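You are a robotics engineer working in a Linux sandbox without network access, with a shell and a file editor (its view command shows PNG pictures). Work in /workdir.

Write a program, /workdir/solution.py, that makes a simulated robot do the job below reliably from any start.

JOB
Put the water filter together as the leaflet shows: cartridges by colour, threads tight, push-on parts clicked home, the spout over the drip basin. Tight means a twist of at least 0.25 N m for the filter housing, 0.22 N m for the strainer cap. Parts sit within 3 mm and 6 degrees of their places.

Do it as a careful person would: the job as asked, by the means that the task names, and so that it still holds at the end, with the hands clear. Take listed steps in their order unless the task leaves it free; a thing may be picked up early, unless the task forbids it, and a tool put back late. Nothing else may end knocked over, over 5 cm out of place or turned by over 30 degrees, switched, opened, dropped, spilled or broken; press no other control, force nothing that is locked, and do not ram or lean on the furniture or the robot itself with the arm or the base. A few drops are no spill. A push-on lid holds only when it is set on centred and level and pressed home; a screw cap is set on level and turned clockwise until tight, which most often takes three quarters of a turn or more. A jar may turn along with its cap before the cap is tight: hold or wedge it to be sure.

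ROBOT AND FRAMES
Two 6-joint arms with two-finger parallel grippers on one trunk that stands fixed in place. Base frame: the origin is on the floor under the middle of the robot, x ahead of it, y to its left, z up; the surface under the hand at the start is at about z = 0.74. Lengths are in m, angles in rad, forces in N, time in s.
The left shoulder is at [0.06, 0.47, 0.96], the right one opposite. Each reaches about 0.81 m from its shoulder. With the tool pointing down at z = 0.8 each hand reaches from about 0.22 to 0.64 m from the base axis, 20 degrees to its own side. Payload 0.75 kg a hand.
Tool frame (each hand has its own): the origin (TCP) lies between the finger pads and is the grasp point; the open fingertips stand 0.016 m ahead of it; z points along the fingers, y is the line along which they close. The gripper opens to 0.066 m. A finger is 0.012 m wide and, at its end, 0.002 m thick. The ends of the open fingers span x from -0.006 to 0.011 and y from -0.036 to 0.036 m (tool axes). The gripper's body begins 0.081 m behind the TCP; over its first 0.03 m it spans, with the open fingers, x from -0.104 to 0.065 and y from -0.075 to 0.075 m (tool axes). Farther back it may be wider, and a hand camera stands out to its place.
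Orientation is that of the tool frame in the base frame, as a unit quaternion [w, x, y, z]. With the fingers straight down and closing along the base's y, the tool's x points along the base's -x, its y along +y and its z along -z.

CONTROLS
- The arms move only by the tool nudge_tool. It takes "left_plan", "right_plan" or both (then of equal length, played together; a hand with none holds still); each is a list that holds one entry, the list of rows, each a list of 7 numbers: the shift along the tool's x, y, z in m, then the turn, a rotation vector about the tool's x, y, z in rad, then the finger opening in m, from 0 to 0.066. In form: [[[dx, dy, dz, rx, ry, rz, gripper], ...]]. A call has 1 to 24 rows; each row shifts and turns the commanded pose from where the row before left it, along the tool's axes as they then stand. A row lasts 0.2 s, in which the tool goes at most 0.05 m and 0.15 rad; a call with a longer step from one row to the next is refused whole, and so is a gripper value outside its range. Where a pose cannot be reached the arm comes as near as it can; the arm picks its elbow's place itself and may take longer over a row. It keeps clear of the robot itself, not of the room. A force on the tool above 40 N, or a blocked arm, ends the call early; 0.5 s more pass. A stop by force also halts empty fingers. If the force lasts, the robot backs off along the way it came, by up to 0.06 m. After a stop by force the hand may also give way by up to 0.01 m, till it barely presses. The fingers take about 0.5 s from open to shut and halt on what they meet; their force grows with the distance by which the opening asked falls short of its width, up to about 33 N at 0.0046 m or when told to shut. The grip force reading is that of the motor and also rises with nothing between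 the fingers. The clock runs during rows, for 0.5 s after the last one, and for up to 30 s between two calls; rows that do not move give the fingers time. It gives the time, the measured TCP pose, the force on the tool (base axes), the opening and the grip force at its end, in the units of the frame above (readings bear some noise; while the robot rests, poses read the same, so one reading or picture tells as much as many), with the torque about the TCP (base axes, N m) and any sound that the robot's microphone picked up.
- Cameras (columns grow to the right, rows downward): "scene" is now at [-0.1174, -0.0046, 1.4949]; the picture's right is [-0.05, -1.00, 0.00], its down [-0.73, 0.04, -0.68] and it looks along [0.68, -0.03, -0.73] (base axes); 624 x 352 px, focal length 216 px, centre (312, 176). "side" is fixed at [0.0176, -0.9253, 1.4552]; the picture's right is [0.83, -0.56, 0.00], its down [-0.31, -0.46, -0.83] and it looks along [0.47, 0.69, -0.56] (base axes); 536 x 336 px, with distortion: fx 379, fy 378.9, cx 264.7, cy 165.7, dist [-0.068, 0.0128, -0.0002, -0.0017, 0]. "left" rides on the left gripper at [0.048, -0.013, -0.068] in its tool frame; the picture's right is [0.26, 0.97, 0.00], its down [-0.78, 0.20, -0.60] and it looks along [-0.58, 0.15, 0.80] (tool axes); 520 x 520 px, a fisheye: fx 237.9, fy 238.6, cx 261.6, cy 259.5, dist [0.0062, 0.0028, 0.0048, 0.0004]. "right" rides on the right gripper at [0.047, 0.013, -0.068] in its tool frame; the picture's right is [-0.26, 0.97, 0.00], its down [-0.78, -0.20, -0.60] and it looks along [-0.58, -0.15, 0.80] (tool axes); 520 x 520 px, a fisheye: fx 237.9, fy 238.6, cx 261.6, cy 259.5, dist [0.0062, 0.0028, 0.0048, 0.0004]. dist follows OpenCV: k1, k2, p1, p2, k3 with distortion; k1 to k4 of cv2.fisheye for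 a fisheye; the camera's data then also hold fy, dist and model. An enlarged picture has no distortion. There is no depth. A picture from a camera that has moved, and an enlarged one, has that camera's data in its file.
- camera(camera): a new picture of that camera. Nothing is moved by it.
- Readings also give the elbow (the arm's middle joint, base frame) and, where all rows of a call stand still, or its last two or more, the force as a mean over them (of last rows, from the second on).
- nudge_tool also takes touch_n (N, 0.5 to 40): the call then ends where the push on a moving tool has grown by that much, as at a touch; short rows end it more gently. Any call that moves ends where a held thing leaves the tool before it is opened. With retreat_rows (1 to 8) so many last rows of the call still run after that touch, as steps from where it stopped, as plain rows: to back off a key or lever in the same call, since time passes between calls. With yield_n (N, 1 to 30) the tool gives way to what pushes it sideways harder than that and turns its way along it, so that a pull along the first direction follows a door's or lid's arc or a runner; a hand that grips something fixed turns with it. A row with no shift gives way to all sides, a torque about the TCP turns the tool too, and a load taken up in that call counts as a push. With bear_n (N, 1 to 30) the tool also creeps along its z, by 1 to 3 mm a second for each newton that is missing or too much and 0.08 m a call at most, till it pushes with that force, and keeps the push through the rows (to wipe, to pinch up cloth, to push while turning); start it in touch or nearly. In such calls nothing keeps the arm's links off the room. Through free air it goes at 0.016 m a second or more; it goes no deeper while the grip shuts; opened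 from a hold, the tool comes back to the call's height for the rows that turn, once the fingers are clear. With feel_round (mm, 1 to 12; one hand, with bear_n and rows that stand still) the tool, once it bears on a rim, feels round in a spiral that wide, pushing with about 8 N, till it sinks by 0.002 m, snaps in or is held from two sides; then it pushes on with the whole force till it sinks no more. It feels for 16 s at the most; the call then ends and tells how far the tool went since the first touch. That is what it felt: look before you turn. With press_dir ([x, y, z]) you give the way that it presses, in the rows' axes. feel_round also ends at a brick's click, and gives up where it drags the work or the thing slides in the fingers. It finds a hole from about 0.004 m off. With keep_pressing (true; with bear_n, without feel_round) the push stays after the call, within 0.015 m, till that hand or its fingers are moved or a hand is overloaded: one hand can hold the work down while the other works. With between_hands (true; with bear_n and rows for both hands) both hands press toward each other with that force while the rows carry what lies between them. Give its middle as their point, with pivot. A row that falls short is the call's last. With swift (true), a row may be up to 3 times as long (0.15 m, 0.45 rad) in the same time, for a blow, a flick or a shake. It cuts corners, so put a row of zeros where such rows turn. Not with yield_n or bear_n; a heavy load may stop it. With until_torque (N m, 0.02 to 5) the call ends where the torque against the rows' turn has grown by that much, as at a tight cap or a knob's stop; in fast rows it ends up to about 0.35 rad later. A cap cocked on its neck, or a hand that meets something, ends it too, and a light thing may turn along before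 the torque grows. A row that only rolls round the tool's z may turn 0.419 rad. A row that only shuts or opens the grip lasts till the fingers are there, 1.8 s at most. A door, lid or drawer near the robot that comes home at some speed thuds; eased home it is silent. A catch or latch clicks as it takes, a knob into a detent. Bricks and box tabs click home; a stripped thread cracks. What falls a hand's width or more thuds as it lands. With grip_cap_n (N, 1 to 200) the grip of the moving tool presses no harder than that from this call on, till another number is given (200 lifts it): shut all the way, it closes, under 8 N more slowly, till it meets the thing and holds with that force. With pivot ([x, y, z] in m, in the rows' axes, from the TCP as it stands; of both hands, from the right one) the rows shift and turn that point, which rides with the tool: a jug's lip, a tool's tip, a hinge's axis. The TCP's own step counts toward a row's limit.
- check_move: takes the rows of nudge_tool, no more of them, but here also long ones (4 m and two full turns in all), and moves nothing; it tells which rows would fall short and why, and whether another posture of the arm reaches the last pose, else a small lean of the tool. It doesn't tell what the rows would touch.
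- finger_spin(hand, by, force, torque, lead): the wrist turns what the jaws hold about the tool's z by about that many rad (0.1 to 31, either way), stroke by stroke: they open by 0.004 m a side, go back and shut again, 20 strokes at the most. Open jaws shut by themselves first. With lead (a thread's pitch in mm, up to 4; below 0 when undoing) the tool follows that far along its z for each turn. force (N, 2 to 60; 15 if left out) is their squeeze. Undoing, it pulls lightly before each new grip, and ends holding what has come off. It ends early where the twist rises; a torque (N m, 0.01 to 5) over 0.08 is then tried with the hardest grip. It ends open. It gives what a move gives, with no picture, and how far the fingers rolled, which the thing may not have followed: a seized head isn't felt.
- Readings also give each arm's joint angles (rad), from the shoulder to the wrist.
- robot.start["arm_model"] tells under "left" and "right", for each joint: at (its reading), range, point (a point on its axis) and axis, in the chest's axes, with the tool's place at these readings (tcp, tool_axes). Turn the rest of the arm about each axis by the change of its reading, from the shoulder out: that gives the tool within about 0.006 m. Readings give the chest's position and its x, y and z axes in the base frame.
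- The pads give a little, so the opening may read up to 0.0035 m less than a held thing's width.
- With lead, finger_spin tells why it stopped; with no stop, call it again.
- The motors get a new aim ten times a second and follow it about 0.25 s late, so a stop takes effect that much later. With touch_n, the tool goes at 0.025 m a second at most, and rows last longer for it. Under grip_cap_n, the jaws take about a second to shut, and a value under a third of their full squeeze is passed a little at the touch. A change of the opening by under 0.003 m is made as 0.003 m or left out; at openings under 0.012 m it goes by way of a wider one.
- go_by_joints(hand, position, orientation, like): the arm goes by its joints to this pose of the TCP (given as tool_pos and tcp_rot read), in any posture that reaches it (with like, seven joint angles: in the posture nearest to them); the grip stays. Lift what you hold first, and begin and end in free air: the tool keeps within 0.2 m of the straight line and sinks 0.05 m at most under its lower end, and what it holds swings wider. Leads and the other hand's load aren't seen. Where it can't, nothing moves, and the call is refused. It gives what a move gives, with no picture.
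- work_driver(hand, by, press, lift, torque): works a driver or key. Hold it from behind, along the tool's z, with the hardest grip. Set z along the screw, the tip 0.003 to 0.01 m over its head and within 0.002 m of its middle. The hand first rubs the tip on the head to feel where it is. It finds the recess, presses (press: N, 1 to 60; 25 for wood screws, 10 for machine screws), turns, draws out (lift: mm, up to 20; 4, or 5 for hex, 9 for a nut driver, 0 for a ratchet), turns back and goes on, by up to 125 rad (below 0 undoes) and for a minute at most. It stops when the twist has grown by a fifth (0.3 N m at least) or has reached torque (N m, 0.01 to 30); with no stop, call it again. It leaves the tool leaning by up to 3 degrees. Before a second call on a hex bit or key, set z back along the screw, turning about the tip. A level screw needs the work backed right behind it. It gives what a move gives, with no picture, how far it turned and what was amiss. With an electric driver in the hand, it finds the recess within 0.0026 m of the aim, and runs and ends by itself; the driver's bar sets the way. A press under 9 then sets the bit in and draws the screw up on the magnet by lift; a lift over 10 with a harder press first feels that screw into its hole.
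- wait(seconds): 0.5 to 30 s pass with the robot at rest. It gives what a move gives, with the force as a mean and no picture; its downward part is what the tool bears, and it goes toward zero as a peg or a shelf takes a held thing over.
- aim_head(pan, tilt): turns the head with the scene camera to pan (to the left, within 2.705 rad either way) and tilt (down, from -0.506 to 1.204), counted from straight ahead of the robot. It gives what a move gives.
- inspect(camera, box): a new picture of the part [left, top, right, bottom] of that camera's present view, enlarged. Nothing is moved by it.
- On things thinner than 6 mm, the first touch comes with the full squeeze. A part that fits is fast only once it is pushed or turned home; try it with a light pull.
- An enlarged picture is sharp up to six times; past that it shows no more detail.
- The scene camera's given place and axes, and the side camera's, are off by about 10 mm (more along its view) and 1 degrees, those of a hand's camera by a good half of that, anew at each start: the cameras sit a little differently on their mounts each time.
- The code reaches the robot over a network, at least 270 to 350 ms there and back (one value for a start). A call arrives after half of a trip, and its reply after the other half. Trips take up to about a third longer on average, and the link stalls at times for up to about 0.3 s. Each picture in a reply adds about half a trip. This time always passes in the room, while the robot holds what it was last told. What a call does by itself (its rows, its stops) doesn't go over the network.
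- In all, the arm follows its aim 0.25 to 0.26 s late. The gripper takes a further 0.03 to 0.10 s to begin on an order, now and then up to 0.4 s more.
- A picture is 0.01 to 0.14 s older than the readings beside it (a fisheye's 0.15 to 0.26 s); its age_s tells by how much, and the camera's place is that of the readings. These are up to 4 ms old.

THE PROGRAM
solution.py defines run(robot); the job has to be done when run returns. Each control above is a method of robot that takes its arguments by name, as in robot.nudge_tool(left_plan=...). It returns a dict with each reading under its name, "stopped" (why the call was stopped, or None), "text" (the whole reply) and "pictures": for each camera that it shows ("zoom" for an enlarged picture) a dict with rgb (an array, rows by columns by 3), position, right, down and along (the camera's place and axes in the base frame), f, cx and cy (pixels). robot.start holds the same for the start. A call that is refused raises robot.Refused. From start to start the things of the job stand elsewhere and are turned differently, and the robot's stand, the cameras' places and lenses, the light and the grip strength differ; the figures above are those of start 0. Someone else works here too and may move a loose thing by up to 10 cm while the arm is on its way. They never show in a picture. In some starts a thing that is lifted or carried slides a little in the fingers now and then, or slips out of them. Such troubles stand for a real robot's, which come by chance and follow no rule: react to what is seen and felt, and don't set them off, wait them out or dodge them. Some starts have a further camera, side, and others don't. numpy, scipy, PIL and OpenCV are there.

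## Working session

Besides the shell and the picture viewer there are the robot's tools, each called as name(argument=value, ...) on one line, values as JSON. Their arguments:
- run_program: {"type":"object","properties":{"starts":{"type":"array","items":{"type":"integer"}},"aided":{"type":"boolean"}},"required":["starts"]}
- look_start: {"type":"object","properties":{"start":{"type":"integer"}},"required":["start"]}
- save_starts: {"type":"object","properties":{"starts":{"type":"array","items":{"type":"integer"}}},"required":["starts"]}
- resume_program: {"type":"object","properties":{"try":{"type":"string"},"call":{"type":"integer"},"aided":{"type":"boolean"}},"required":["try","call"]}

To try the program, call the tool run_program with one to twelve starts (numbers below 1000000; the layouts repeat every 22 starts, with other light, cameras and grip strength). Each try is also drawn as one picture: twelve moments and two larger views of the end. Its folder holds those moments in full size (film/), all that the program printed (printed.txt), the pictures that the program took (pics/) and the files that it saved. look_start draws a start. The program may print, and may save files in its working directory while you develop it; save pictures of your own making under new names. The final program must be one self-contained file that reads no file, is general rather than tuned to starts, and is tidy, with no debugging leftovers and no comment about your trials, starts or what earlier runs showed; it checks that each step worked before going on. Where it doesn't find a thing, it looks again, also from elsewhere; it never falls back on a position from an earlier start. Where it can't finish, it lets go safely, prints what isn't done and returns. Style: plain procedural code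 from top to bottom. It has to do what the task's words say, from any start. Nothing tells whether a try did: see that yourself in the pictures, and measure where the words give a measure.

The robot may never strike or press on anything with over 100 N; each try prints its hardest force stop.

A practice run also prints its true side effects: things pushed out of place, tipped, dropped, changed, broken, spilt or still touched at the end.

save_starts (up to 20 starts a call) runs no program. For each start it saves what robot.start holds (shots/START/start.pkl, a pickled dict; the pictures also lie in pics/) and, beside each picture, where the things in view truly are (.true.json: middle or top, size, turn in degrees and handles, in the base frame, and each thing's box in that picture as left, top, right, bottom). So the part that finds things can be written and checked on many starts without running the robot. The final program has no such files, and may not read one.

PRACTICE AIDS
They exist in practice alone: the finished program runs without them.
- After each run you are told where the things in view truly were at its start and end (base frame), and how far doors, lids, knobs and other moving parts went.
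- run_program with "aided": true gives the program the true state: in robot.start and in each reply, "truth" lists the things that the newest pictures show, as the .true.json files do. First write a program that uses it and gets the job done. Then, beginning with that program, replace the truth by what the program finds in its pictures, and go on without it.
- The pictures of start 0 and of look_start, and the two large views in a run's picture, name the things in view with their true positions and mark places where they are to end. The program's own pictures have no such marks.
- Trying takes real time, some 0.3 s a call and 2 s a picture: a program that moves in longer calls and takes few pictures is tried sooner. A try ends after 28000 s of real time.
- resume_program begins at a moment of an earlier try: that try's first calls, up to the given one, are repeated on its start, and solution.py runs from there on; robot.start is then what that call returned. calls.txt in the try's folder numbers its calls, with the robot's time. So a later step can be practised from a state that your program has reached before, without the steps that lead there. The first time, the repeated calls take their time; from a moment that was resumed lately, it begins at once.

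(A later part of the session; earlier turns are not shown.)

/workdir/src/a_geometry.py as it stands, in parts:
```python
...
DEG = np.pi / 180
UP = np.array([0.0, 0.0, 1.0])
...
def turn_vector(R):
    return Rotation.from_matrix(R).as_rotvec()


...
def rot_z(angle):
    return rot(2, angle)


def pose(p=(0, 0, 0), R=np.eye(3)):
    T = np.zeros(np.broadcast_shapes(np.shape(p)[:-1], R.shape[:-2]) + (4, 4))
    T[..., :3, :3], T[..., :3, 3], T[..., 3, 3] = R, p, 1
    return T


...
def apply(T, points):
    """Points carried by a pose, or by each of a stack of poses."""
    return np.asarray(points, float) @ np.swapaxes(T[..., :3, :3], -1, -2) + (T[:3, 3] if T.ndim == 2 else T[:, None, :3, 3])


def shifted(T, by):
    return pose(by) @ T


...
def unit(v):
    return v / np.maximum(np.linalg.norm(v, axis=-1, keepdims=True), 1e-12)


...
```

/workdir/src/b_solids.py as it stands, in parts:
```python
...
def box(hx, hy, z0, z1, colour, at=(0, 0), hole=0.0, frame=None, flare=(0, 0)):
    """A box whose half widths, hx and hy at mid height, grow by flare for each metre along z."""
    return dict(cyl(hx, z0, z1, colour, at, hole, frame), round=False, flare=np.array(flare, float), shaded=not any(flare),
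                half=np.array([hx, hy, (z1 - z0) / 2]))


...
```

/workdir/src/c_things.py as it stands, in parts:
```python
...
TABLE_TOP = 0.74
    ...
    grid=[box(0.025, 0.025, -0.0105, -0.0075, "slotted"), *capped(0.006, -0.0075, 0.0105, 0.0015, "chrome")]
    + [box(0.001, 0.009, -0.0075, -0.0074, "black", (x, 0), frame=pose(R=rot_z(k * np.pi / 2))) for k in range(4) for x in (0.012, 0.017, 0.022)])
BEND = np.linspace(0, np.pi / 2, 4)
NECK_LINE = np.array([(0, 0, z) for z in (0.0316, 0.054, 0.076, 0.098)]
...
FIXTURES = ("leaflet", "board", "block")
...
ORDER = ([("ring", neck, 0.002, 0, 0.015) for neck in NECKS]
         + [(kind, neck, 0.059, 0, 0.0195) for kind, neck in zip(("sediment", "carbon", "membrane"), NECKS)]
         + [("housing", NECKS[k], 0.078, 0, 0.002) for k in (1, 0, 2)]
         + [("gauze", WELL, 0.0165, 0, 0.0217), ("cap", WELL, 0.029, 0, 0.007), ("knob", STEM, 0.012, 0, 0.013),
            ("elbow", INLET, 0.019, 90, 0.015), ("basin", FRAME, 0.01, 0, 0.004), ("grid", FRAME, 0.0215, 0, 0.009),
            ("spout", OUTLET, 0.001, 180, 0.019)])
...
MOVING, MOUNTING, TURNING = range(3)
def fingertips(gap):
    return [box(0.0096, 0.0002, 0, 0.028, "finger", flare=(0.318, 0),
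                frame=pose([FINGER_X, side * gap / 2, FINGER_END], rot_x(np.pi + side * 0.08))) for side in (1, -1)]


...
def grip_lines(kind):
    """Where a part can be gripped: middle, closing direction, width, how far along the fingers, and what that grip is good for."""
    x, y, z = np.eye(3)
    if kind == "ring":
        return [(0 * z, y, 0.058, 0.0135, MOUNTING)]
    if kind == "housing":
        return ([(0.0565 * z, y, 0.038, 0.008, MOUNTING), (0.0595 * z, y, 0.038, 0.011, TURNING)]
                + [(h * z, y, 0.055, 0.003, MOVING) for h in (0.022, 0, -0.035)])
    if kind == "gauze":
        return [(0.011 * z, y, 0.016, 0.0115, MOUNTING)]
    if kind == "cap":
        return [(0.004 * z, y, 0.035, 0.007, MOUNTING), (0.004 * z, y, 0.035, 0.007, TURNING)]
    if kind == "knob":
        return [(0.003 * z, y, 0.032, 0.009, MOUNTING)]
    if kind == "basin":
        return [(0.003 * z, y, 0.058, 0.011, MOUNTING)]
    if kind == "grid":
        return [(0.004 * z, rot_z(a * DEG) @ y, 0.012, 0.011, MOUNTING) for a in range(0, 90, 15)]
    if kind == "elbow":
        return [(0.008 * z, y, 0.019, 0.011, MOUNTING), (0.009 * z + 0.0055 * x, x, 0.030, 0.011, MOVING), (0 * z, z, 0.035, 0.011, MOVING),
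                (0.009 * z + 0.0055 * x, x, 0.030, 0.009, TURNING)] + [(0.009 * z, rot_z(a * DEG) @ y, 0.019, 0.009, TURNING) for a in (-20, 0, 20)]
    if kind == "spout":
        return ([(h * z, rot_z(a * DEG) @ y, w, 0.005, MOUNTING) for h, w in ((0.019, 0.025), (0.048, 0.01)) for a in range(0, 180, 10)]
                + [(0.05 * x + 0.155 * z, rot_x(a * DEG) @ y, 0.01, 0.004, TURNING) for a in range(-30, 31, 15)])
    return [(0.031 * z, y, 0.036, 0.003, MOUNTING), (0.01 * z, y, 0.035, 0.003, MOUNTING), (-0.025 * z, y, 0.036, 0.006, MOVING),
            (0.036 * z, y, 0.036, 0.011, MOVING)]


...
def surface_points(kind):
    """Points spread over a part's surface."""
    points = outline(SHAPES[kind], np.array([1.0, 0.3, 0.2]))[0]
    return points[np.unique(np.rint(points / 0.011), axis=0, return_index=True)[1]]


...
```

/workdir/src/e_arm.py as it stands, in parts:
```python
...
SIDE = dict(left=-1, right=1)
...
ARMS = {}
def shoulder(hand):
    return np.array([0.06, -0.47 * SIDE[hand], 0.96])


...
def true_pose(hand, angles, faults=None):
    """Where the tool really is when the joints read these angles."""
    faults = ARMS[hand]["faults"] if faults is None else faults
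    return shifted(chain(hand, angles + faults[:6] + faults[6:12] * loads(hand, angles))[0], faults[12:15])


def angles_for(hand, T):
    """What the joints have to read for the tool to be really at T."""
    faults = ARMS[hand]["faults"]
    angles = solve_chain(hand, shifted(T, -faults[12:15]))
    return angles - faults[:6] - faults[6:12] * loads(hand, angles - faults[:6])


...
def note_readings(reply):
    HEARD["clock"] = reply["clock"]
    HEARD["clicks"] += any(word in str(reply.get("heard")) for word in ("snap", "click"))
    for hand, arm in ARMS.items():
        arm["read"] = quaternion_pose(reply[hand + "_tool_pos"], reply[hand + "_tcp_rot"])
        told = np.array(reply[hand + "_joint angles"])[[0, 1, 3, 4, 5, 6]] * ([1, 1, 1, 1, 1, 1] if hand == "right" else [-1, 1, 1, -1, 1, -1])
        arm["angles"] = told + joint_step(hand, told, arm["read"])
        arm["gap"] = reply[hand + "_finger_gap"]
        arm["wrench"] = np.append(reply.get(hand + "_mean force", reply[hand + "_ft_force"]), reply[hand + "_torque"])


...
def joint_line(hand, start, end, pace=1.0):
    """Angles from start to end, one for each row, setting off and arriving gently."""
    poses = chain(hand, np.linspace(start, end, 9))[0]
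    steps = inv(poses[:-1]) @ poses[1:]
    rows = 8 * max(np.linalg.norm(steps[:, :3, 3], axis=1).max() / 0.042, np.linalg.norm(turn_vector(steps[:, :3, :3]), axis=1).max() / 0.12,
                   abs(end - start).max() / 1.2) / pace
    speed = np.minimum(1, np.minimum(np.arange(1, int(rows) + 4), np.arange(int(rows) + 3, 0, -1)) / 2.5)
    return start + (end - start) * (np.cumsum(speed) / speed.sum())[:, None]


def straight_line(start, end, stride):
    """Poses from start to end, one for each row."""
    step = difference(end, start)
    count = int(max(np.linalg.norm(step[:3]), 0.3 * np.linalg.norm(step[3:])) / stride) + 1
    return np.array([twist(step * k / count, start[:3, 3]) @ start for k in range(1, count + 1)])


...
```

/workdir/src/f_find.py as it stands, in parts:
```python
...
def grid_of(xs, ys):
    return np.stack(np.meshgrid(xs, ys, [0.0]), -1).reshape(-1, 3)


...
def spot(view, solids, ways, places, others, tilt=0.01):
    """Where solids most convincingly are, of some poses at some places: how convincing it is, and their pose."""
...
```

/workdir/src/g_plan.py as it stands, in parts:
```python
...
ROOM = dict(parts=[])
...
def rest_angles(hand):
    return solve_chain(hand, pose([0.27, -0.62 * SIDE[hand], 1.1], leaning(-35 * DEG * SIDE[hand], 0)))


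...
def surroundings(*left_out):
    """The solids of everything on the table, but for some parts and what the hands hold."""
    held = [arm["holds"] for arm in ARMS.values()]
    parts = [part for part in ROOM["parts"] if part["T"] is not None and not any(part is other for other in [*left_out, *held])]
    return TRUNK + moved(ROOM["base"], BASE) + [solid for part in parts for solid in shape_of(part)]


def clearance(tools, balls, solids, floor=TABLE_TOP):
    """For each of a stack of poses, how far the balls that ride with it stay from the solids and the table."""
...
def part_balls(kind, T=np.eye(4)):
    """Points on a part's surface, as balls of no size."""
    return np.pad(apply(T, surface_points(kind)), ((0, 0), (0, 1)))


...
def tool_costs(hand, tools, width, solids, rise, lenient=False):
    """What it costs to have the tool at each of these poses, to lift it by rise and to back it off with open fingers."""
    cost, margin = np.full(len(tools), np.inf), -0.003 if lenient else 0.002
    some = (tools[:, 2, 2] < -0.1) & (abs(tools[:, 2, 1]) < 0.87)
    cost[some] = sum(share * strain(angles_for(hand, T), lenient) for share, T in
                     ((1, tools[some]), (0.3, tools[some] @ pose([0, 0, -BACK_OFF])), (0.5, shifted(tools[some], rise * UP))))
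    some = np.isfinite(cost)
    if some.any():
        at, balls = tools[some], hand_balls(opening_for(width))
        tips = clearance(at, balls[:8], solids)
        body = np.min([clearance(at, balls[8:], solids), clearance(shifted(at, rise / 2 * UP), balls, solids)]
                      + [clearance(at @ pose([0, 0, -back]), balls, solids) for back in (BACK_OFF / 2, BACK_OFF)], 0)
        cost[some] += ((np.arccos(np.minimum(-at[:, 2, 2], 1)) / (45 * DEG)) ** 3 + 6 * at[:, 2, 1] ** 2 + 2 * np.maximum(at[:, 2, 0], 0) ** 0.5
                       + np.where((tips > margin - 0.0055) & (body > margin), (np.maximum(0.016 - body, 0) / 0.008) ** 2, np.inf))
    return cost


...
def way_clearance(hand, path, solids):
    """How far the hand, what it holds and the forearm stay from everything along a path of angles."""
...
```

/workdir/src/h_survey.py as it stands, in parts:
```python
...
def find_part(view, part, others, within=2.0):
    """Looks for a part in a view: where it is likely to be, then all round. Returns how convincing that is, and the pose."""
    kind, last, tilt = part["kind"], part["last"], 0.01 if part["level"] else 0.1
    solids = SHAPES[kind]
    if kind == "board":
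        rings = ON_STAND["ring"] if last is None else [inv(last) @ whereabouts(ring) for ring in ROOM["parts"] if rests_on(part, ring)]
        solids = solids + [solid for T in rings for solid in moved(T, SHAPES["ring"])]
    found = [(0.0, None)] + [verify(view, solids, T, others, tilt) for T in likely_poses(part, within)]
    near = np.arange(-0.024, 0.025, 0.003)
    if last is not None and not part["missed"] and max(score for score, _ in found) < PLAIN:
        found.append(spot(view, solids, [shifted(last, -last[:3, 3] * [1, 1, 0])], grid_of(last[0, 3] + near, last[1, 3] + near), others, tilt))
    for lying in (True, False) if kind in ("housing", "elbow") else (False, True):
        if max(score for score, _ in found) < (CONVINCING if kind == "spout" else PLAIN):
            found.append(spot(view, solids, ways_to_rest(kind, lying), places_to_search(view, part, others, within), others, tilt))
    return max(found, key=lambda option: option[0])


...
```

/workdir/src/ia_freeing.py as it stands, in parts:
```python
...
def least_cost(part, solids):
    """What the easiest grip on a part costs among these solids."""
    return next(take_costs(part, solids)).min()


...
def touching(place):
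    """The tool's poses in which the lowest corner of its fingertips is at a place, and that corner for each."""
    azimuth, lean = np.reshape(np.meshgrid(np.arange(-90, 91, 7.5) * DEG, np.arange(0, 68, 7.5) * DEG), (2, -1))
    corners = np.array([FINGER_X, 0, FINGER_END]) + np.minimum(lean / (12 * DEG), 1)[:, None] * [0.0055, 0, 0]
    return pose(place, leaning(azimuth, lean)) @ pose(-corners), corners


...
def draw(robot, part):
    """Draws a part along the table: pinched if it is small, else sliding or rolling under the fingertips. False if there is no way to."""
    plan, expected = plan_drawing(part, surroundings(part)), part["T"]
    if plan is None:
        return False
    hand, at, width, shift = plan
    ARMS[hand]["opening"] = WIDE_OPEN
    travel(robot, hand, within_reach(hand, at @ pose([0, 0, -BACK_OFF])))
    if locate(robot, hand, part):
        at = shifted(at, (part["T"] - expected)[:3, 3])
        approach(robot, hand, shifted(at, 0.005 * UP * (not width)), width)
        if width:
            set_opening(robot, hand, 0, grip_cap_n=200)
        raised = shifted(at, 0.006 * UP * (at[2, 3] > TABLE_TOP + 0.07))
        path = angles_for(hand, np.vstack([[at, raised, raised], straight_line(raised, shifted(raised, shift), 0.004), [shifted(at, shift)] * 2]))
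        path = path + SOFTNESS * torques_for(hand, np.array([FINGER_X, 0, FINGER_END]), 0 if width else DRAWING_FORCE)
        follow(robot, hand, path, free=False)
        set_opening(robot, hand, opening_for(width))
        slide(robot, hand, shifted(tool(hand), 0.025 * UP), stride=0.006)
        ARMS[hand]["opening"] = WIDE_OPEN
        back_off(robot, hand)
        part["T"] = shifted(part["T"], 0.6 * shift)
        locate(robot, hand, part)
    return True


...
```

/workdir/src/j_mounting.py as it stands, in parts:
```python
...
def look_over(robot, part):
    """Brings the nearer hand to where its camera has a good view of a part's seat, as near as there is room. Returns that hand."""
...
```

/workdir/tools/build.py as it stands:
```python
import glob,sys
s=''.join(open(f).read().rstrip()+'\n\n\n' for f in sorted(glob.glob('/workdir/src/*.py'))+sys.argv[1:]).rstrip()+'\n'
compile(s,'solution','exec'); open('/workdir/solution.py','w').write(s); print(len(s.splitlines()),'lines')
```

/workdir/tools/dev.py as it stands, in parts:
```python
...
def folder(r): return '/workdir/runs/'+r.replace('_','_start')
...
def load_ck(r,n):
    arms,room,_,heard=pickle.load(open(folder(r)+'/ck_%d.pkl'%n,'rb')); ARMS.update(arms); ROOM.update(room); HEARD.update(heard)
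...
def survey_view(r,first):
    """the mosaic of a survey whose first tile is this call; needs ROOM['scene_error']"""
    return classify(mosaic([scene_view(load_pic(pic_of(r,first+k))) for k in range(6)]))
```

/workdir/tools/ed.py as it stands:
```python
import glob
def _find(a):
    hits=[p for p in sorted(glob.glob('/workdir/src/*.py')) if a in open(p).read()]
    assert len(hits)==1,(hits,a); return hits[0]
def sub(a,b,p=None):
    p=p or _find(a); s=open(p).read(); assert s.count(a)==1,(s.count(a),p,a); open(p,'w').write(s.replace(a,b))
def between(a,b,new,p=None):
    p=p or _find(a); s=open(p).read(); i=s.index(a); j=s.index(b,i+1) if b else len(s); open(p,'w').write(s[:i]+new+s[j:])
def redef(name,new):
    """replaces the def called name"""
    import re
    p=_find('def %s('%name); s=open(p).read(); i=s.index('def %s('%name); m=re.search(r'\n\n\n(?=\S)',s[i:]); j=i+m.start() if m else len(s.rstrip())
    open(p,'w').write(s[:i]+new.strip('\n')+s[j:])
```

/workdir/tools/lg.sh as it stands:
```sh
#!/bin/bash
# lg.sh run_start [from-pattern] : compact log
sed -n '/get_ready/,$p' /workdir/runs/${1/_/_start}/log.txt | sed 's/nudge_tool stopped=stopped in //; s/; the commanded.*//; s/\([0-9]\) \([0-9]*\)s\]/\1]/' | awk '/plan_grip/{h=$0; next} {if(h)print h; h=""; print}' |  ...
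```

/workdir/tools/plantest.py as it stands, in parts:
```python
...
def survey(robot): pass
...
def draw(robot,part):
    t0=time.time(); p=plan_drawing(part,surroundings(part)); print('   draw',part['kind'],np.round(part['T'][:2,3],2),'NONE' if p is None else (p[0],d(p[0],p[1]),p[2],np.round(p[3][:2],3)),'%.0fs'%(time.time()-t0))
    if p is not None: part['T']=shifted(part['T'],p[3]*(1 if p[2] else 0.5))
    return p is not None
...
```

```bash
cd /workdir && python3 - <<'E'
exec(open('tools/ed.py').read())
redef('plan_drawing','''
def stands_tall(part):
    return part["kind"] != "spout" and np.ptp(apply(part["T"], surface_points(part["kind"]))[:, 2]) > 0.07


def plan_drawing(part, solids):
    """How to draw a part to where it can be gripped, or nearer: the hand, the tool's pose, the pinch's width (0: pressed on), the shift."""
    points = apply(part["T"], surface_points(part["kind"]))
    middle, top = points.mean(0), points[:, 2].max()
    if stands_tall(part) or np.ptp(points, axis=0).max() < 0.045:
        width, places = 0.048, [[*middle[:2], max(middle[2] - 0.003, top - 0.016)]]
    else:
        width, places = 0, [[*apply(part["T"], z * UP)[:2], top] for z in (-0.03, 0, 0.03)]
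    tools, best = np.vstack([touching(place)[0] for place in places]), (np.inf, None)
    for hand in SIDE:
        here, outward = tool_costs(hand, tools, width, solids, 0.02, True), (part["T"][:3, 3] - shoulder(hand)) * [1, 1, 0]
        for shift in rot_z(np.arange(0, 360, 20) * DEG)[..., 0] * 0.04 if np.isfinite(here.min()) else ():
            if clearance(shifted(part["T"], np.outer([0.5, 1], shift)), part_balls(part["kind"]), solids, -1).min() > 0.004:
                cost = here + tool_costs(hand, shifted(tools, shift), width, solids, 0.02, True)
                gain = -shift @ unit(outward) * (np.linalg.norm(outward) > 0.62)
                then = min(least_cost(dict(part, T=shifted(part["T"], shift)), solids), 15 if gain > 0.02 else np.inf)
                best = min(best, (0.2 * cost.min() + then - 200 * gain, (hand, tools[cost.argmin()], width, shift)), key=lambda way: way[0])
    return best[1]
''')
sub("""        raised = shifted(at, 0.006 * UP * (at[2, 3] > TABLE_TOP + 0.07))
        path = angles_for(hand, np.vstack([[at, raised, raised], straight_line(raised, shifted(raised, shift), 0.004), [shifted(at, shift)] * 2]))
""","""        raised = shifted(at, 0.006 * UP * stands_tall(part))
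        across = straight_line(raised, shifted(raised, shift), 0.004)
        path = angles_for(hand, np.array([at, raised, raised, *across, shifted(at, shift), shifted(at, shift)]))
""")
sub('''"""Draws a part along the table: pinched if it is small, else sliding or rolling under the fingertips. False if there is no way to."""''',
    '''"""Draws a part along the table: pinched if it is small or stands, else under the fingertips. False if there is no way to."""''')
sub('''    + [box(0.001, 0.009, -0.0075, -0.0074, "black", (x, 0), frame=pose(R=rot_z(k * np.pi / 2))) for k in range(4) for x in (0.012, 0.017, 0.022)])''',
'''    + [box(0.001, 0.009, -0.0075, -0.0074, "black", (x, 0), frame=pose(R=rot_z(k * np.pi / 2)))
       for k in range(4) for x in (0.012, 0.017, 0.022)])''')
sub('''        return [(0.008 * z, y, 0.019, 0.011, MOUNTING), (0.009 * z + 0.0055 * x, x, 0.030, 0.011, MOVING), (0 * z, z, 0.035, 0.011, MOVING),
                (0.009 * z + 0.0055 * x, x, 0.030, 0.009, TURNING)] + [(0.009 * z, rot_z(a * DEG) @ y, 0.019, 0.009, TURNING) for a in (-20, 0, 20)]''',
'''        return ([(0.008 * z, y, 0.019, 0.011, MOUNTING), (0.009 * z + 0.0055 * x, x, 0.030, 0.011, MOVING),
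                 (0 * z, z, 0.035, 0.011, MOVING), (0.009 * z + 0.0055 * x, x, 0.030, 0.009, TURNING)]
                + [(0.009 * z, rot_z(a * DEG) @ y, 0.019, 0.009, TURNING) for a in (-20, 0, 20)])''')
sub('''        told = np.array(reply[hand + "_joint angles"])[[0, 1, 3, 4, 5, 6]] * ([1, 1, 1, 1, 1, 1] if hand == "right" else [-1, 1, 1, -1, 1, -1])''',
'''        told = np.delete(reply[hand + "_joint angles"], 2) * [SIDE[hand], 1, 1, SIDE[hand], 1, SIDE[hand]]''')
sub('''    rows = 8 * max(np.linalg.norm(steps[:, :3, 3], axis=1).max() / 0.042, np.linalg.norm(turn_vector(steps[:, :3, :3]), axis=1).max() / 0.12,
                   abs(end - start).max() / 1.2) / pace''','''    shifts, turns = np.linalg.norm([steps[:, :3, 3], turn_vector(steps[:, :3, :3])], axis=2)
    rows = 8 * max(shifts.max() / 0.042, turns.max() / 0.12, abs(end - start).max() / 1.2) / pace''')
sub('''        cost[some] += ((np.arccos(np.minimum(-at[:, 2, 2], 1)) / (45 * DEG)) ** 3 + 6 * at[:, 2, 1] ** 2 + 2 * np.maximum(at[:, 2, 0], 0) ** 0.5
                       + np.where((tips > margin - 0.0055) & (body > margin), (np.maximum(0.016 - body, 0) / 0.008) ** 2, np.inf))''',
'''        lean = np.arccos(np.minimum(-at[:, 2, 2], 1))
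        cost[some] += (lean / (45 * DEG)) ** 3 + 6 * at[:, 2, 1] ** 2 + 2 * np.maximum(at[:, 2, 0], 0) ** 0.5
        cost[some] += np.where((tips > margin - 0.0055) & (body > margin), (np.maximum(0.016 - body, 0) / 0.008) ** 2, np.inf)''')
sub('''        found.append(spot(view, solids, [shifted(last, -last[:3, 3] * [1, 1, 0])], grid_of(last[0, 3] + near, last[1, 3] + near), others, tilt))''',
'''        found.append(spot(view, solids, [shifted(last, -last[:3, 3] * [1, 1, 0])], grid_of(*last[:2, 3, None] + near), others, tilt))''')
E
awk 'length>140{print FILENAME": "FNR": "length}' src/*.py
cat > /tmp/t3.py <<'E'
exec(open('/workdir/tools/dev.py').read())
import time
r='027_145'
load_ck(r,51)
v=survey_view(r,8); view_table=lambda robot:v
ROOM['parts']=[dict(kind=kind,T=None,last=None,on=False,level=True,missed=[]) for kind in (*FIXTURES,*[j[0] for j in ORDER])]
survey(None); print([(p['kind'],None if p['T'] is None else np.round(p['T'][:2,3]*1e3).astype(int).tolist()) for p in ROOM['parts']])
load_ck(r,max(int(f.split('_')[-1][:-4]) for f in glob.glob(folder(r)+'/ck_*')))
def travel(robot,hand,a): print(hand,np.round(true_pose(hand,a)[:3,3],3),np.round(way_clearance(hand,a[None],surroundings()),3))
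for p in ROOM['parts']:
    if p['on']: print(p['kind'],end=' '); look_over(None,p)
print(joint_line('left',rest_angles('left'),ARMS['left']['angles']+0.5).shape)
E
python3 /tmp/t3.py; python3 tools/plantest.py 12 0 2 5 13 2>&1 | cut -c1-170
```

```text
[('leaflet', [765, -89]), ('board', [471, -403]), ('block', [659, -260]), ('ring', [471, -481]), ('ring', [471, -403]), ('ring', [471, -325]), ('sediment', [555, 225]), ('carbon', [568, 349]), ('membrane', [675, 41]), ('housing', [435, 281]), ('housing', [680, 428]), ('housing', [715, 185]), ('gauze', [506, 321]), ('cap', [484, 425]), ('knob', [324, -74]), ('elbow', [664, 328]), ('basin', [620, -550]), ('grid', [284, -430]), ('spout', [663, -225])]
ring left [0.536 0.089 0.887] [0.019]
ring right [ 0.512 -0.139  0.924] [0.005]
ring right [ 0.521 -0.058  0.924] [0.006]
sediment left [0.546 0.08  0.952] [0.036]
carbon right [ 0.534 -0.047  0.952] [0.031]
membrane right [ 0.534 -0.123  0.952] [0.036]
housing left [0.539 0.086 0.991] [0.073]
housing right [ 0.527 -0.053  0.991] [0.066]
housing right [ 0.534 -0.123  0.991] [0.061]
gauze left [0.459 0.029 0.882] [0.045]
cap left [0.459 0.029 0.892] [0.047]
knob right [ 0.472 -0.099  0.87 ] [0.018]
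elbow left [0.463 0.107 0.886] [0.065]
basin right [ 0.459 -0.21   0.879] [0.034]
grid right [ 0.483 -0.194  0.861] [0.016]
spout right [ 0.543 -0.215  1.011] [0.059]
(16, 6)
--- layout 0 [ 0.56 -0.02] 19
   draw housing [0.8  0.44] ('left', '45/12', 0, array([-0.04,  0.  ])) 1s
   draw housing [0.78 0.44] ('left', '37/-2', 0, array([-0.04,  0.  ])) 2s
--- layout 2 [ 0.55 -0.08] 19
   draw elbow [0.72 0.18] NONE 0s
   draw elbow [0.72 0.18] ('left', '52/23', 0.048, array([-0.038,  0.014])) 0s
--- layout 5 [0.56 0.09] 19
   draw elbow [0.75 0.53] ('left', '37/-19', 0.048, array([-0.038,  0.014])) 1s
--- layout 13 [ 0.53 -0.02] 19
```

```bash
cd /workdir && python3 tools/build.py exp/devlog.py exp/trace.py
```

```text
2499 lines
```

run_program(starts=[149,150,151,152,153,134,132,146], aided=true)

```text
start 149: the program ran to its end; ended at 1220 s after 606 calls; force stops 0; side effects: none; picture: runs/028_start149/film.png
truly, at the start (base frame, m): seal ring middle [0.479, -0.291, 0.759], turned -89.0 degrees; sediment cartridge middle [0.687, 0.262, 0.784], turned 86.0 degrees; seal ring middle [0.48, -0.369, 0.759], turned -89.0 degrees; carbon cartridge middle [0.297, 0.336, 0.784], turned 41.0 degrees; seal ring middle [0.481, -0.447, 0.759], turned -89.0 degrees; membrane cartridge middle [0.455, 0.232, 0.784], turned -75.0 degrees; gauze strainer middle [0.654, 0.405, 0.756], turned 150.0 degrees; drip basin middle [0.584, -0.283, 0.75], turned -74.0 degrees; drip grid middle [0.363, -0.215, 0.75], turned 45.0 degrees; filter housing middle [0.606, 0.235, 0.769], turned -74.0 degrees; filter housing middle [0.751, 0.396, 0.769], turned -15.0 degrees; filter housing middle [0.309, 0.137, 0.769], turned 108.0 degrees; strainer cap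 middle [0.503, 0.436, 0.754], turned -107.0 degrees; inlet elbow middle [0.524, 0.504, 0.75], turned -110.0 degrees; swan-neck spout middle [0.696, -0.367, 0.835], turned -12.0 degrees; water filter base middle [0.525, -0.017, 0.774], turned -90.0 degrees
truly, at the end (base frame, m): seal ring middle [0.56, 0.115, 0.776], turned 90.0 degrees; sediment cartridge middle [0.687, 0.262, 0.784], turned 86.0 degrees; seal ring middle [0.56, 0.03, 0.776], turned -140.0 degrees; carbon cartridge middle [0.297, 0.336, 0.784], turned 41.0 degrees; seal ring middle [0.513, -0.286, 0.748], turned -79.0 degrees; membrane cartridge middle [0.455, 0.232, 0.784], turned -75.0 degrees; gauze strainer middle [0.654, 0.405, 0.756], turned 150.0 degrees; drip basin middle [0.585, -0.286, 0.75], turned -73.0 degrees; drip grid middle [0.363, -0.215, 0.75], turned 45.0 degrees; filter housing middle [0.606, 0.235, 0.769], turned -74.0 degrees; filter housing middle [0.751, 0.396, 0.769], turned -15.0 degrees; filter housing middle [0.309, 0.137, 0.769], turned 108.0 degrees; strainer cap middle [0.503, 0.436, 0.754], turned -107.0 degrees; inlet elbow middle [0.524, 0.504, 0.75], turned -110.0 degrees; tap knob middle [0.594, -0.532, 0.751], turned -103.0 degrees; swan-neck spout middle [0.696, -0.367, 0.835], turned -12.0 degrees
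Not done: ring, sediment, carbon, membrane, housing, housing, housing, gauze, cap, knob, elbow, basin, grid, spout

start 150: the program ran to its end; ended at 2220 s after 1057 calls; force stops 0; side effects: none; picture: runs/028_start150/film.png
truly, at the start (base frame, m): seal ring middle [0.475, -0.277, 0.759], turned -90.0 degrees; sediment cartridge middle [0.606, 0.383, 0.784], turned -171.0 degrees; seal ring middle [0.475, -0.355, 0.759], turned -90.0 degrees; carbon cartridge middle [0.738, 0.384, 0.784], turned -148.0 degrees; seal ring middle [0.475, -0.433, 0.759], turned -90.0 degrees; membrane cartridge middle [0.565, 0.225, 0.784], turned -90.0 degrees; gauze strainer middle [0.405, 0.136, 0.756], turned -42.0 degrees; drip basin middle [0.606, -0.438, 0.75], turned -83.0 degrees; drip grid middle [0.762, -0.459, 0.75], turned -149.0 degrees; filter housing middle [0.679, 0.251, 0.769], turned -5.0 degrees; filter housing middle [0.499, 0.272, 0.769], turned -69.0 degrees; filter housing middle [0.616, 0.487, 0.769], turned -64.0 degrees; strainer cap middle [0.3, 0.269, 0.754], turned -119.0 degrees; inlet elbow middle [0.36, 0.438, 0.75], turned -147.0 degrees; tap knob middle [0.401, -0.431, 0.751], turned 167.0 degrees; swan-neck spout middle [0.738, -0.34, 0.835], turned -28.0 degrees
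truly, at the end (base frame, m): seal ring middle [0.572, 0.029, 0.776], turned -9.0 degrees; sediment cartridge middle [0.575, 0.114, 0.833], turned 158.0 degrees; seal ring middle [0.568, -0.056, 0.776], turned -21.0 degrees; carbon cartridge middle [0.571, 0.029, 0.833], turned -160.0 degrees; seal ring middle [0.574, 0.113, 0.776], turned -23.0 degrees; membrane cartridge middle [0.567, -0.056, 0.833], turned -173.0 degrees; gauze strainer middle [0.486, 0.057, 0.79], turned -45.0 degrees; drip basin middle [0.493, -0.149, 0.784], turned -93.0 degrees; drip grid middle [0.494, -0.149, 0.795], turned 177.0 degrees; filter housing middle [0.567, -0.056, 0.843], turned 16.0 degrees; filter housing middle [0.574, 0.114, 0.843], turned 86.0 degrees; filter housing middle [0.57, 0.029, 0.843], turned 125.0 degrees; strainer cap middle [0.486, 0.058, 0.797], turned 166.0 degrees; inlet elbow middle [0.489, 0.143, 0.792], turned -91.0 degrees; tap knob middle [0.481, -0.052, 0.785], turned -87.0 degrees; swan-neck spout middle [0.541, -0.15, 0.855], turned -92.0 degrees

start 151: the program ran to its end; ended at 1975 s after 961 calls; force stops 0; side effects: none; picture: runs/028_start151/film.png
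truly, at the start (base frame, m): seal ring middle [0.389, -0.293, 0.759], turned -115.0 degrees; sediment cartridge middle [0.565, 0.305, 0.784], turned -90.0 degrees; seal ring middle [0.356, -0.364, 0.759], turned -115.0 degrees; carbon cartridge middle [0.495, 0.491, 0.784], turned 149.0 degrees; seal ring middle [0.323, -0.434, 0.759], turned -115.0 degrees; membrane cartridge middle [0.623, 0.257, 0.784], turned 26.0 degrees; gauze strainer middle [0.503, 0.231, 0.756], turned 47.0 degrees; drip basin middle [0.57, -0.333, 0.75], turned -86.0 degrees; drip grid middle [0.496, -0.326, 0.75], turned -180.0 degrees; filter housing middle [0.761, 0.373, 0.769], turned -166.0 degrees; filter housing middle [0.567, 0.384, 0.769], turned 164.0 degrees; filter housing middle [0.285, 0.207, 0.769], turned -37.0 degrees; strainer cap middle [0.422, 0.224, 0.754], turned -5.0 degrees; inlet elbow middle [0.391, 0.316, 0.75], turned 100.0 degrees; tap knob middle [0.636, -0.499, 0.751], turned 180.0 degrees; swan-neck spout middle [0.69, -0.322, 0.835], turned 13.0 degrees
truly, at the end (base frame, m): seal ring middle [0.561, 0.029, 0.776], turned 159.0 degrees; sediment cartridge middle [0.562, 0.114, 0.833], turned -116.0 degrees; seal ring middle [0.563, 0.114, 0.776], turned -29.0 degrees; carbon cartridge middle [0.562, 0.029, 0.833], turned 150.0 degrees; seal ring middle [0.562, -0.056, 0.776], turned -17.0 degrees; membrane cartridge middle [0.562, -0.055, 0.833], turned 76.0 degrees; gauze strainer middle [0.475, 0.055, 0.79], turned 36.0 degrees; drip basin middle [0.492, -0.151, 0.784], turned -90.0 degrees; drip grid middle [0.493, -0.15, 0.795], turned 180.0 degrees; filter housing middle [0.562, 0.029, 0.843], turned 154.0 degrees; filter housing middle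 [0.561, -0.056, 0.843], turned 128.0 degrees; filter housing middle [0.562, 0.114, 0.843], turned -166.0 degrees; strainer cap middle [0.476, 0.054, 0.797], turned 23.0 degrees; inlet elbow middle [0.476, 0.139, 0.792], turned -89.0 degrees; tap knob middle [0.475, -0.056, 0.785], turned -132.0 degrees; swan-neck spout middle [0.539, -0.151, 0.855], turned -90.0 degrees

start 152: the program ran to its end; ended at 2130 s after 978 calls; force stops 1, the hardest at 40 N; side effects: none; picture: runs/028_start152/film.png
truly, at the start (base frame, m): seal ring middle [0.555, -0.285, 0.759], turned -91.0 degrees; sediment cartridge middle [0.753, 0.267, 0.784], turned -55.0 degrees; seal ring middle [0.554, -0.363, 0.759], turned -91.0 degrees; carbon cartridge middle [0.714, 0.333, 0.784], turned -21.0 degrees; seal ring middle [0.553, -0.441, 0.759], turned -91.0 degrees; membrane cartridge middle [0.612, 0.199, 0.784], turned 169.0 degrees; gauze strainer middle [0.621, 0.301, 0.756], turned 41.0 degrees; drip basin middle [0.745, -0.452, 0.75], turned -160.0 degrees; drip grid middle [0.392, -0.381, 0.75], turned 131.0 degrees; filter housing middle [0.522, 0.279, 0.769], turned 79.0 degrees; filter housing middle [0.623, 0.474, 0.769], turned 26.0 degrees; filter housing middle [0.326, 0.171, 0.769], turned -101.0 degrees; strainer cap middle [0.412, 0.289, 0.754], turned -58.0 degrees; inlet elbow middle [0.375, 0.009, 0.75], turned 9.0 degrees; tap knob middle [0.323, -0.062, 0.751], turned -128.0 degrees; swan-neck spout middle [0.756, -0.325, 0.835], turned -27.0 degrees
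truly, at the end (base frame, m): seal ring middle [0.56, 0.034, 0.776], turned -19.0 degrees; sediment cartridge middle [0.559, 0.118, 0.833], turned -125.0 degrees; seal ring middle [0.562, -0.051, 0.776], turned -30.0 degrees; carbon cartridge middle [0.56, 0.033, 0.833], turned -50.0 degrees; seal ring middle [0.559, 0.118, 0.776], turned 14.0 degrees; membrane cartridge middle [0.562, -0.052, 0.833], turned 121.0 degrees; gauze strainer middle [0.474, 0.057, 0.79], turned 33.0 degrees; drip basin middle [0.493, -0.147, 0.784], turned -179.0 degrees; drip grid middle [0.493, -0.147, 0.795], turned 91.0 degrees; filter housing middle [0.558, 0.118, 0.843], turned 101.0 degrees; filter housing middle [0.561, -0.052, 0.843], turned -161.0 degrees; filter housing middle [0.56, 0.033, 0.843], turned 117.0 degrees; strainer cap middle [0.473, 0.057, 0.797], turned -35.0 degrees; inlet elbow middle [0.472, 0.142, 0.792], turned -89.0 degrees; tap knob middle [0.475, -0.053, 0.785], turned -114.0 degrees; swan-neck spout middle [0.541, -0.147, 0.855], turned -88.0 degrees

start 153: the program ran to its end; ended at 2016 s after 925 calls; force stops 0; side effects: none; picture: runs/028_start153/film.png
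truly, at the start (base frame, m): seal ring middle [0.475, -0.277, 0.759], turned -90.0 degrees; sediment cartridge middle [0.406, 0.288, 0.784], turned 165.0 degrees; seal ring middle [0.475, -0.355, 0.759], turned -90.0 degrees; carbon cartridge middle [0.521, 0.377, 0.784], turned -89.0 degrees; seal ring middle [0.475, -0.433, 0.759], turned -90.0 degrees; membrane cartridge middle [0.479, 0.268, 0.784], turned 46.0 degrees; gauze strainer middle [0.718, 0.268, 0.756], turned -97.0 degrees; drip basin middle [0.576, -0.345, 0.75], turned -69.0 degrees; drip grid middle [0.511, -0.531, 0.75], turned -178.0 degrees; filter housing middle [0.602, 0.267, 0.769], turned -7.0 degrees; filter housing middle [0.575, 0.46, 0.769], turned -167.0 degrees; filter housing middle [0.336, 0.355, 0.769], turned -92.0 degrees; strainer cap middle [0.325, -0.061, 0.754], turned 117.0 degrees; inlet elbow middle [0.773, 0.407, 0.75], turned -164.0 degrees; tap knob middle [0.393, -0.4, 0.751], turned 95.0 degrees; swan-neck spout middle [0.681, -0.365, 0.835], turned -17.0 degrees
truly, at the end (base frame, m): seal ring middle [0.558, 0.033, 0.776], turned -22.0 degrees; sediment cartridge middle [0.556, 0.119, 0.833], turned 114.0 degrees; seal ring middle [0.558, -0.052, 0.776], turned -17.0 degrees; carbon cartridge middle [0.557, 0.034, 0.833], turned -152.0 degrees; seal ring middle [0.557, 0.117, 0.776], turned -62.0 degrees; membrane cartridge middle [0.558, -0.051, 0.833], turned -74.0 degrees; gauze strainer middle [0.471, 0.057, 0.79], turned -97.0 degrees; drip basin middle [0.49, -0.147, 0.784], turned -89.0 degrees; drip grid middle [0.49, -0.147, 0.795], turned -179.0 degrees; filter housing middle [0.558, -0.052, 0.843], turned -131.0 degrees; filter housing middle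 [0.556, 0.118, 0.843], turned -174.0 degrees; filter housing middle [0.557, 0.033, 0.843], turned 154.0 degrees; strainer cap middle [0.471, 0.057, 0.797], turned 124.0 degrees; inlet elbow middle [0.47, 0.142, 0.792], turned -90.0 degrees; tap knob middle [0.472, -0.053, 0.785], turned 64.0 degrees; swan-neck spout middle [0.538, -0.147, 0.855], turned -89.0 degrees

start 134: the program ran to its end; ended at 2588 s after 1091 calls; force stops 1, the hardest at 40 N; side effects: none; picture: runs/028_start134/film.png
truly, at the start (base frame, m): seal ring middle [0.466, -0.36, 0.759], turned -83.0 degrees; sediment cartridge middle [0.461, 0.169, 0.784], turned -165.0 degrees; seal ring middle [0.475, -0.438, 0.759], turned -83.0 degrees; carbon cartridge middle [0.615, 0.352, 0.784], turned -97.0 degrees; seal ring middle [0.484, -0.515, 0.759], turned -83.0 degrees; membrane cartridge middle [0.625, 0.15, 0.784], turned -110.0 degrees; gauze strainer middle [0.471, 0.23, 0.756], turned -125.0 degrees; drip basin middle [0.601, -0.4, 0.75], turned -106.0 degrees; drip grid middle [0.48, -0.678, 0.75], turned 153.0 degrees; filter housing middle [0.751, 0.396, 0.769], turned 178.0 degrees; filter housing middle [0.299, 0.174, 0.769], turned -35.0 degrees; filter housing middle [0.727, 0.275, 0.769], turned -53.0 degrees; strainer cap middle [0.39, 0.044, 0.754], turned 128.0 degrees; inlet elbow middle [0.719, 0.178, 0.75], turned 98.0 degrees; tap knob middle [0.32, -0.372, 0.751], turned 108.0 degrees; swan-neck spout middle [0.698, -0.408, 0.835], turned -2.0 degrees
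truly, at the end (base frame, m): seal ring middle [0.569, 0.019, 0.776], turned -15.0 degrees; sediment cartridge middle [0.569, 0.02, 0.833], turned -126.0 degrees; seal ring middle [0.566, -0.15, 0.776], turned -62.0 degrees; carbon cartridge middle [0.567, -0.066, 0.833], turned 171.0 degrees; seal ring middle [0.567, -0.065, 0.776], turned -80.0 degrees; membrane cartridge middle [0.566, -0.15, 0.833], turned -160.0 degrees; gauze strainer middle [0.481, -0.039, 0.79], turned 173.0 degrees; drip basin middle [0.494, -0.245, 0.784], turned 179.0 degrees; drip grid middle [0.495, -0.245, 0.795], turned 180.0 degrees; filter housing middle [0.568, 0.019, 0.843], turned 164.0 degrees; filter housing middle [0.567, -0.066, 0.843], turned -54.0 degrees; filter housing middle [0.565, -0.151, 0.843], turned -108.0 degrees; strainer cap middle [0.481, -0.039, 0.797], turned 95.0 degrees; inlet elbow middle [0.483, 0.046, 0.792], turned -91.0 degrees; tap knob middle [0.479, -0.149, 0.785], turned 47.0 degrees; swan-neck spout middle [0.458, -0.151, 0.767], turned -114.0 degrees
Not done: spout

start 132: the program ran to its end; ended at 2565 s after 1163 calls; force stops 7, the hardest at 40 N; side effects: none; picture: runs/028_start132/film.png
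truly, at the start (base frame, m): seal ring middle [0.36, -0.266, 0.759], turned -89.0 degrees; sediment cartridge middle [0.466, 0.286, 0.784], turned -164.0 degrees; seal ring middle [0.362, -0.344, 0.759], turned -89.0 degrees; carbon cartridge middle [0.547, 0.435, 0.784], turned -25.0 degrees; seal ring middle [0.363, -0.422, 0.759], turned -89.0 degrees; membrane cartridge middle [0.427, 0.216, 0.784], turned 93.0 degrees; gauze strainer middle [0.359, -0.028, 0.756], turned 110.0 degrees; drip basin middle [0.522, -0.328, 0.75], turned 51.0 degrees; drip grid middle [0.55, -0.577, 0.75], turned -49.0 degrees; filter housing middle [0.668, 0.228, 0.769], turned 2.0 degrees; filter housing middle [0.801, 0.436, 0.769], turned 69.0 degrees; filter housing middle [0.375, 0.097, 0.769], turned -141.0 degrees; strainer cap middle [0.384, 0.298, 0.754], turned 160.0 degrees; inlet elbow middle [0.557, 0.224, 0.75], turned -24.0 degrees; tap knob middle [0.69, -0.135, 0.751], turned 136.0 degrees; swan-neck spout middle [0.672, -0.402, 0.835], turned -2.0 degrees
truly, at the end (base frame, m): seal ring middle [0.564, -0.019, 0.776], turned -18.0 degrees; sediment cartridge middle [0.565, 0.066, 0.833], turned -144.0 degrees; seal ring middle [0.565, 0.065, 0.776], turned -11.0 degrees; carbon cartridge middle [0.564, -0.019, 0.833], turned 57.0 degrees; seal ring middle [0.562, -0.105, 0.776], turned -17.0 degrees; membrane cartridge middle [0.563, -0.105, 0.833], turned 34.0 degrees; gauze strainer middle [0.478, 0.006, 0.79], turned 119.0 degrees; drip basin middle [0.493, -0.198, 0.784], turned -1.0 degrees; drip grid middle [0.494, -0.197, 0.795], turned -1.0 degrees; filter housing middle [0.565, 0.066, 0.843], turned 167.0 degrees; filter housing middle [0.563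, -0.104, 0.843], turned -173.0 degrees; filter housing middle [0.564, -0.019, 0.843], turned 164.0 degrees; strainer cap middle [0.478, 0.007, 0.797], turned -161.0 degrees; inlet elbow middle [0.479, 0.092, 0.792], turned -90.0 degrees; tap knob middle [0.477, -0.103, 0.785], turned 179.0 degrees; swan-neck spout middle [0.577, -0.309, 0.75], turned 52.0 degrees
Not done: spout

start 146: the program ran to its end; ended at 2125 s after 1023 calls; force stops 0; side effects: none; picture: runs/028_start146/film.png
truly, at the start (base frame, m): seal ring middle [0.39, -0.217, 0.759], turned -115.0 degrees; sediment cartridge middle [0.492, 0.43, 0.784], turned -74.0 degrees; seal ring middle [0.357, -0.287, 0.759], turned -115.0 degrees; carbon cartridge middle [0.628, 0.452, 0.784], turned -82.0 degrees; seal ring middle [0.323, -0.358, 0.759], turned -115.0 degrees; membrane cartridge middle [0.545, 0.299, 0.784], turned -121.0 degrees; gauze strainer middle [0.623, 0.373, 0.756], turned -11.0 degrees; drip basin middle [0.562, -0.334, 0.75], turned 84.0 degrees; drip grid middle [0.51, -0.414, 0.75], turned 106.0 degrees; filter housing middle [0.383, 0.424, 0.769], turned -139.0 degrees; filter housing middle [0.537, 0.553, 0.769], turned -97.0 degrees; filter housing middle [0.72, 0.423, 0.769], turned -63.0 degrees; strainer cap middle [0.402, 0.046, 0.754], turned 112.0 degrees; inlet elbow middle [0.302, 0.061, 0.75], turned -177.0 degrees; tap knob middle [0.747, -0.258, 0.751], turned 45.0 degrees; swan-neck spout middle [0.67, -0.278, 0.835], turned 0.0 degrees
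truly, at the end (base frame, m): seal ring middle [0.56, -0.004, 0.776], turned -38.0 degrees; sediment cartridge middle [0.561, 0.166, 0.833], turned -94.0 degrees; seal ring middle [0.559, 0.166, 0.776], turned -39.0 degrees; carbon cartridge middle [0.561, 0.081, 0.833], turned -124.0 degrees; seal ring middle [0.559, 0.081, 0.776], turned -51.0 degrees; membrane cartridge middle [0.561, -0.004, 0.833], turned -71.0 degrees; drip basin middle [0.491, -0.098, 0.784], turned 90.0 degrees; drip grid middle [0.492, -0.099, 0.795], turned -180.0 degrees; filter housing middle [0.56, 0.166, 0.843], turned -174.0 degrees; filter housing middle [0.56, 0.081, 0.843], turned 159.0 degrees; filter housing middle [0.56, -0.004, 0.843], turned -142.0 degrees; strainer cap middle [0.474, 0.106, 0.797], turned 93.0 degrees; inlet elbow middle [0.474, 0.191, 0.792], turned -91.0 degrees; tap knob middle [0.474, -0.004, 0.785], turned 124.0 degrees; swan-neck spout middle [0.539, -0.098, 0.855], turned -91.0 degrees
```

```bash
cd /workdir; python3 tools/odd.py 028 150 151 152 153 146 | cut -c1-150; echo; tools/lg.sh 028_149 150 | sed -n '/mount_part ring True/,$p' | tail -n +8 | grep -v "^ *File\|survey" | head -60
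```

```text
== 150 ring:1,2,2 sedi:2 cap:2 grid:9
 384 housing see_base (5.2 -1.7 2.2) (-0.5 -0.1 -1.0)
 551 housing locate False (364 -0 769)t90 -> None
 551 housing take False gap 65.9 true 283 -20 769 t90 y159
 559 housing find_again housing (299 -26 764)t89
 1057 spout undone_steps [] (0.4 -0.3 -1.1) (0.8 -0.1 0.3)
 end [1057] 2216s cpu 290
== 151 ring:1,1,2 elbo:16
 358 housing see_base HIDDEN
 735 elbow slid (0.1 -0.1 -0.8)(1.0 20.6 -1.2)
 961 spout undone_steps [] (-0.9 -0.6 -1.6) (2.3 1.0 0.1)
 end [961] 1971s cpu 229
== 152 spou:2
 702 knob locate False (328 -59 751) -> (387 -87 751)
 702 knob take False gap 65.6 true 383 -93 751 t0 y-125
 869 spout line_up NONE
 898 spout slid (0.6 -0.3 -5.6)(-0.3 -16.8 -0.2)
 898 spout see_base HIDDEN
 898 spout line_up NONE
 923 spout stopped=stopped in row 3 (right hand): the force on the tool passed it
 968 spout push 28 F (11 5 28) moved (0.7 0.9 -2.2)
 978 spout undone_steps [] (0.2 1.0 -0.6) (-0.4 -0.0 -0.6)
 end [978] 2126s cpu 250
== 153 ring:1,0,1 gauz:2 grid:4
 133 ring stopped=stopped in row 4 (right hand): the held thing left the tool; t
 134 ring slide HELD BACK (2.9 -3.3 1.2)
 135 ring still_held LOST
 135 ring line_up NONE
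 144 ring find_again ring (552 33 776)
 206 carbon stopped=stopped in row 6 (left hand): the held thing left the tool; th
 207 carbon slide HELD BACK (1.7 0.9 -1.8)
 208 carbon still_held LOST
 208 carbon take False gap 66.0 true 519 381 784 t0 y-94
 216 carbon find_again carbon (513 384 783)
 687 knob locate False (384 -395 751) -> (358 -475 750)
 687 knob take False gap 66.0 true 363 -475 751 t0 y95
 925 spout undone_steps [] (-0.6 -0.2 0.8) (1.4 0.5 -0.2)
 end [925] 2012s cpu 273
== 146 ring:0,1,1 hous:13,1,1 gauz:2 knob:3
 86 ring stopped=stopped in row 4 (left hand): the held thing left the tool; th
 87 ring slide HELD BACK (-1.3 0.9 -3.8)
 88 ring still_held LOST
 97 ring find_again ring (567 156 775)
 372 housing slid (1.7 -0.0 5.1)(0.0 -1.9 0.1)
 784 NOPLAN knob (750 -269 751) NONE
 784 knob draw knob NONE (750 -269 751) true 747 -258 751 t0 y45 -> (750 -269 751) true 747 -258 751 t0 y45
 809  shift_part True spout (674 -244 755) -> (240 -1 754)t93
 913 elbow push 28 F (4 -3 26) moved (0.6 0.2 -1.2)
 1023 spout undone_steps [] (0.6 1.2 -0.7) (0.3 -0.3 -0.0)
 end [1023] 2121s cpu 229

[186] find_again ring (484 -256 780)t23
[186] plan_grip ring (484 -256 780)t23 right w58 14/22 via None c3.5
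[188] locate False (484 -256 780)t23 -> None
[188] take False gap 65.9 true 505 -271 753 t22 y-57
[196] find_again ring (485 -257 778)t23
[196] plan_grip ring (485 -257 778)t23 right w58 14/21 via None c3.5
[199] locate False (485 -257 778)t23 -> (490 -373 749)t5
[199] take False gap 65.9 true 505 -271 753 t22 y-57
[199] plan_grip ring (490 -373 749)t5 right w58 31/126 via None c7.5
[201] locate False (490 -373 749)t5 -> None
[201] take False gap 65.9 true 482 -374 759 t0 y-89
[210] find_again ring (512 -269 745)t14
[210] plan_grip ring (512 -269 745)t14 right w58 7/-33 via (360 -30 742) c12.9
[218] push 4 F (-2 -0 4) moved (-1.8 -1.5 -4.6)
   [220] row 5 (right hand): the held thing left the tool
[221] slide HELD BACK (0.2 -0.5 -12.7)
[222] still_held LOST
[222] take False gap 65.9 true 505 -276 753 t22 y-57
[230] find_again ring (486 -263 777)t23
[230] plan_grip ring (486 -263 777)t23 right w58 14/21 via None c3.5
[233] locate False (486 -263 777)t23 -> (490 -376 751)
[233] take False gap 65.9 true 505 -276 753 t22 y-57
[233] plan_grip ring (490 -376 751) right w58 42/-64 via None c8.7
[237] locate True (490 -376 751) -> (491 -391 753)
[244] push 4 F (-5 -2 10) moved (0.2 0.0 -0.2)
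[247] still_held LOST
[247] take False gap 65.9 true 473 -367 755 t11 y-108
[255] find_again ring (512 -286 746)t17
[255] plan_grip ring (512 -286 746)t17 right w58 20/28 via None c6.0
[262] push 4 F (-3 -1 3) moved (-3.3 -0.9 -3.5)
   [264] row 6 (right hand): the held thing left the tool
[265] slide HELD BACK (-0.5 0.5 -4.3)
[266] still_held LOST
[266] take False gap 65.9 true 507 -284 751 t18 y-82
[274] find_again ring (482 -267 783)t18
[274] plan_grip ring (482 -267 783)t18 right w58 19/25 via None c3.6
[277] locate False (482 -267 783)t18 -> (476 -366 754)t9
[277] take False gap 65.9 true 507 -284 751 t18 y-82
[277] plan_grip ring (476 -366 754)t9 right w58 34/158 via None c7.6
[287] push 4 F (8 1 10) moved (0.0 -0.1 -0.1)
[289] still_held LOST
[290] take False gap 65.5 true 452 -358 750 t0 y-85
[299] find_again ring (451 -350 754)
[299] plan_grip ring (451 -350 754) right w58 37/95 via None c5.2
[310] push 4 F (-0 -1 10) moved (0.0 -0.1 0.0)
[312] take True gap 26.9 true 455 -355 788 t1 y-81
   [313] row 19 (right hand): the held thing left the tool
[315] still_held LOST
[323] find_again ring (572 -226 741)
[323] plan_grip ring (572 -226 741) right w58 37/75 via None c7.5
[332] push 4 F (8 1 7) moved (-0.1 -0.3 -0.5)
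[334] take True gap 27.3 true 570 -225 781 t0 y-91
[343] see_grip (-5.2 -0.2 3.0)(-0.1 0.8 0.7)
[348] lower 39/4 c6 13.8 of 15 (1.4 2.7 22.0)(0.2 -0.8 20.6)(0.9 -0.9 13.8) true 560 30 790 t2 y-141
[352] see_grip (-0.0 -0.2 0.7)(-0.0 3.0 0.1)
[358] lower 42/4 c7 0.4 of 15 (1.0 2.1 23.7)(1.3 0.4 23.5)(1.4 -0.3 0.4) 
[363] seated True (0.8 0.2 0.1) t0.0 turn 50 true 560 30 776 t0 y-140 bias (-0.9 0.0 0.6)
[363] mount_part ring True =====
[363] plan_grip ring (512 -278 742)t10 right w58 12/23 via None c2.7
[370] push 4 F (3 1 6) moved (-0.7 0.3 -2.6)
```

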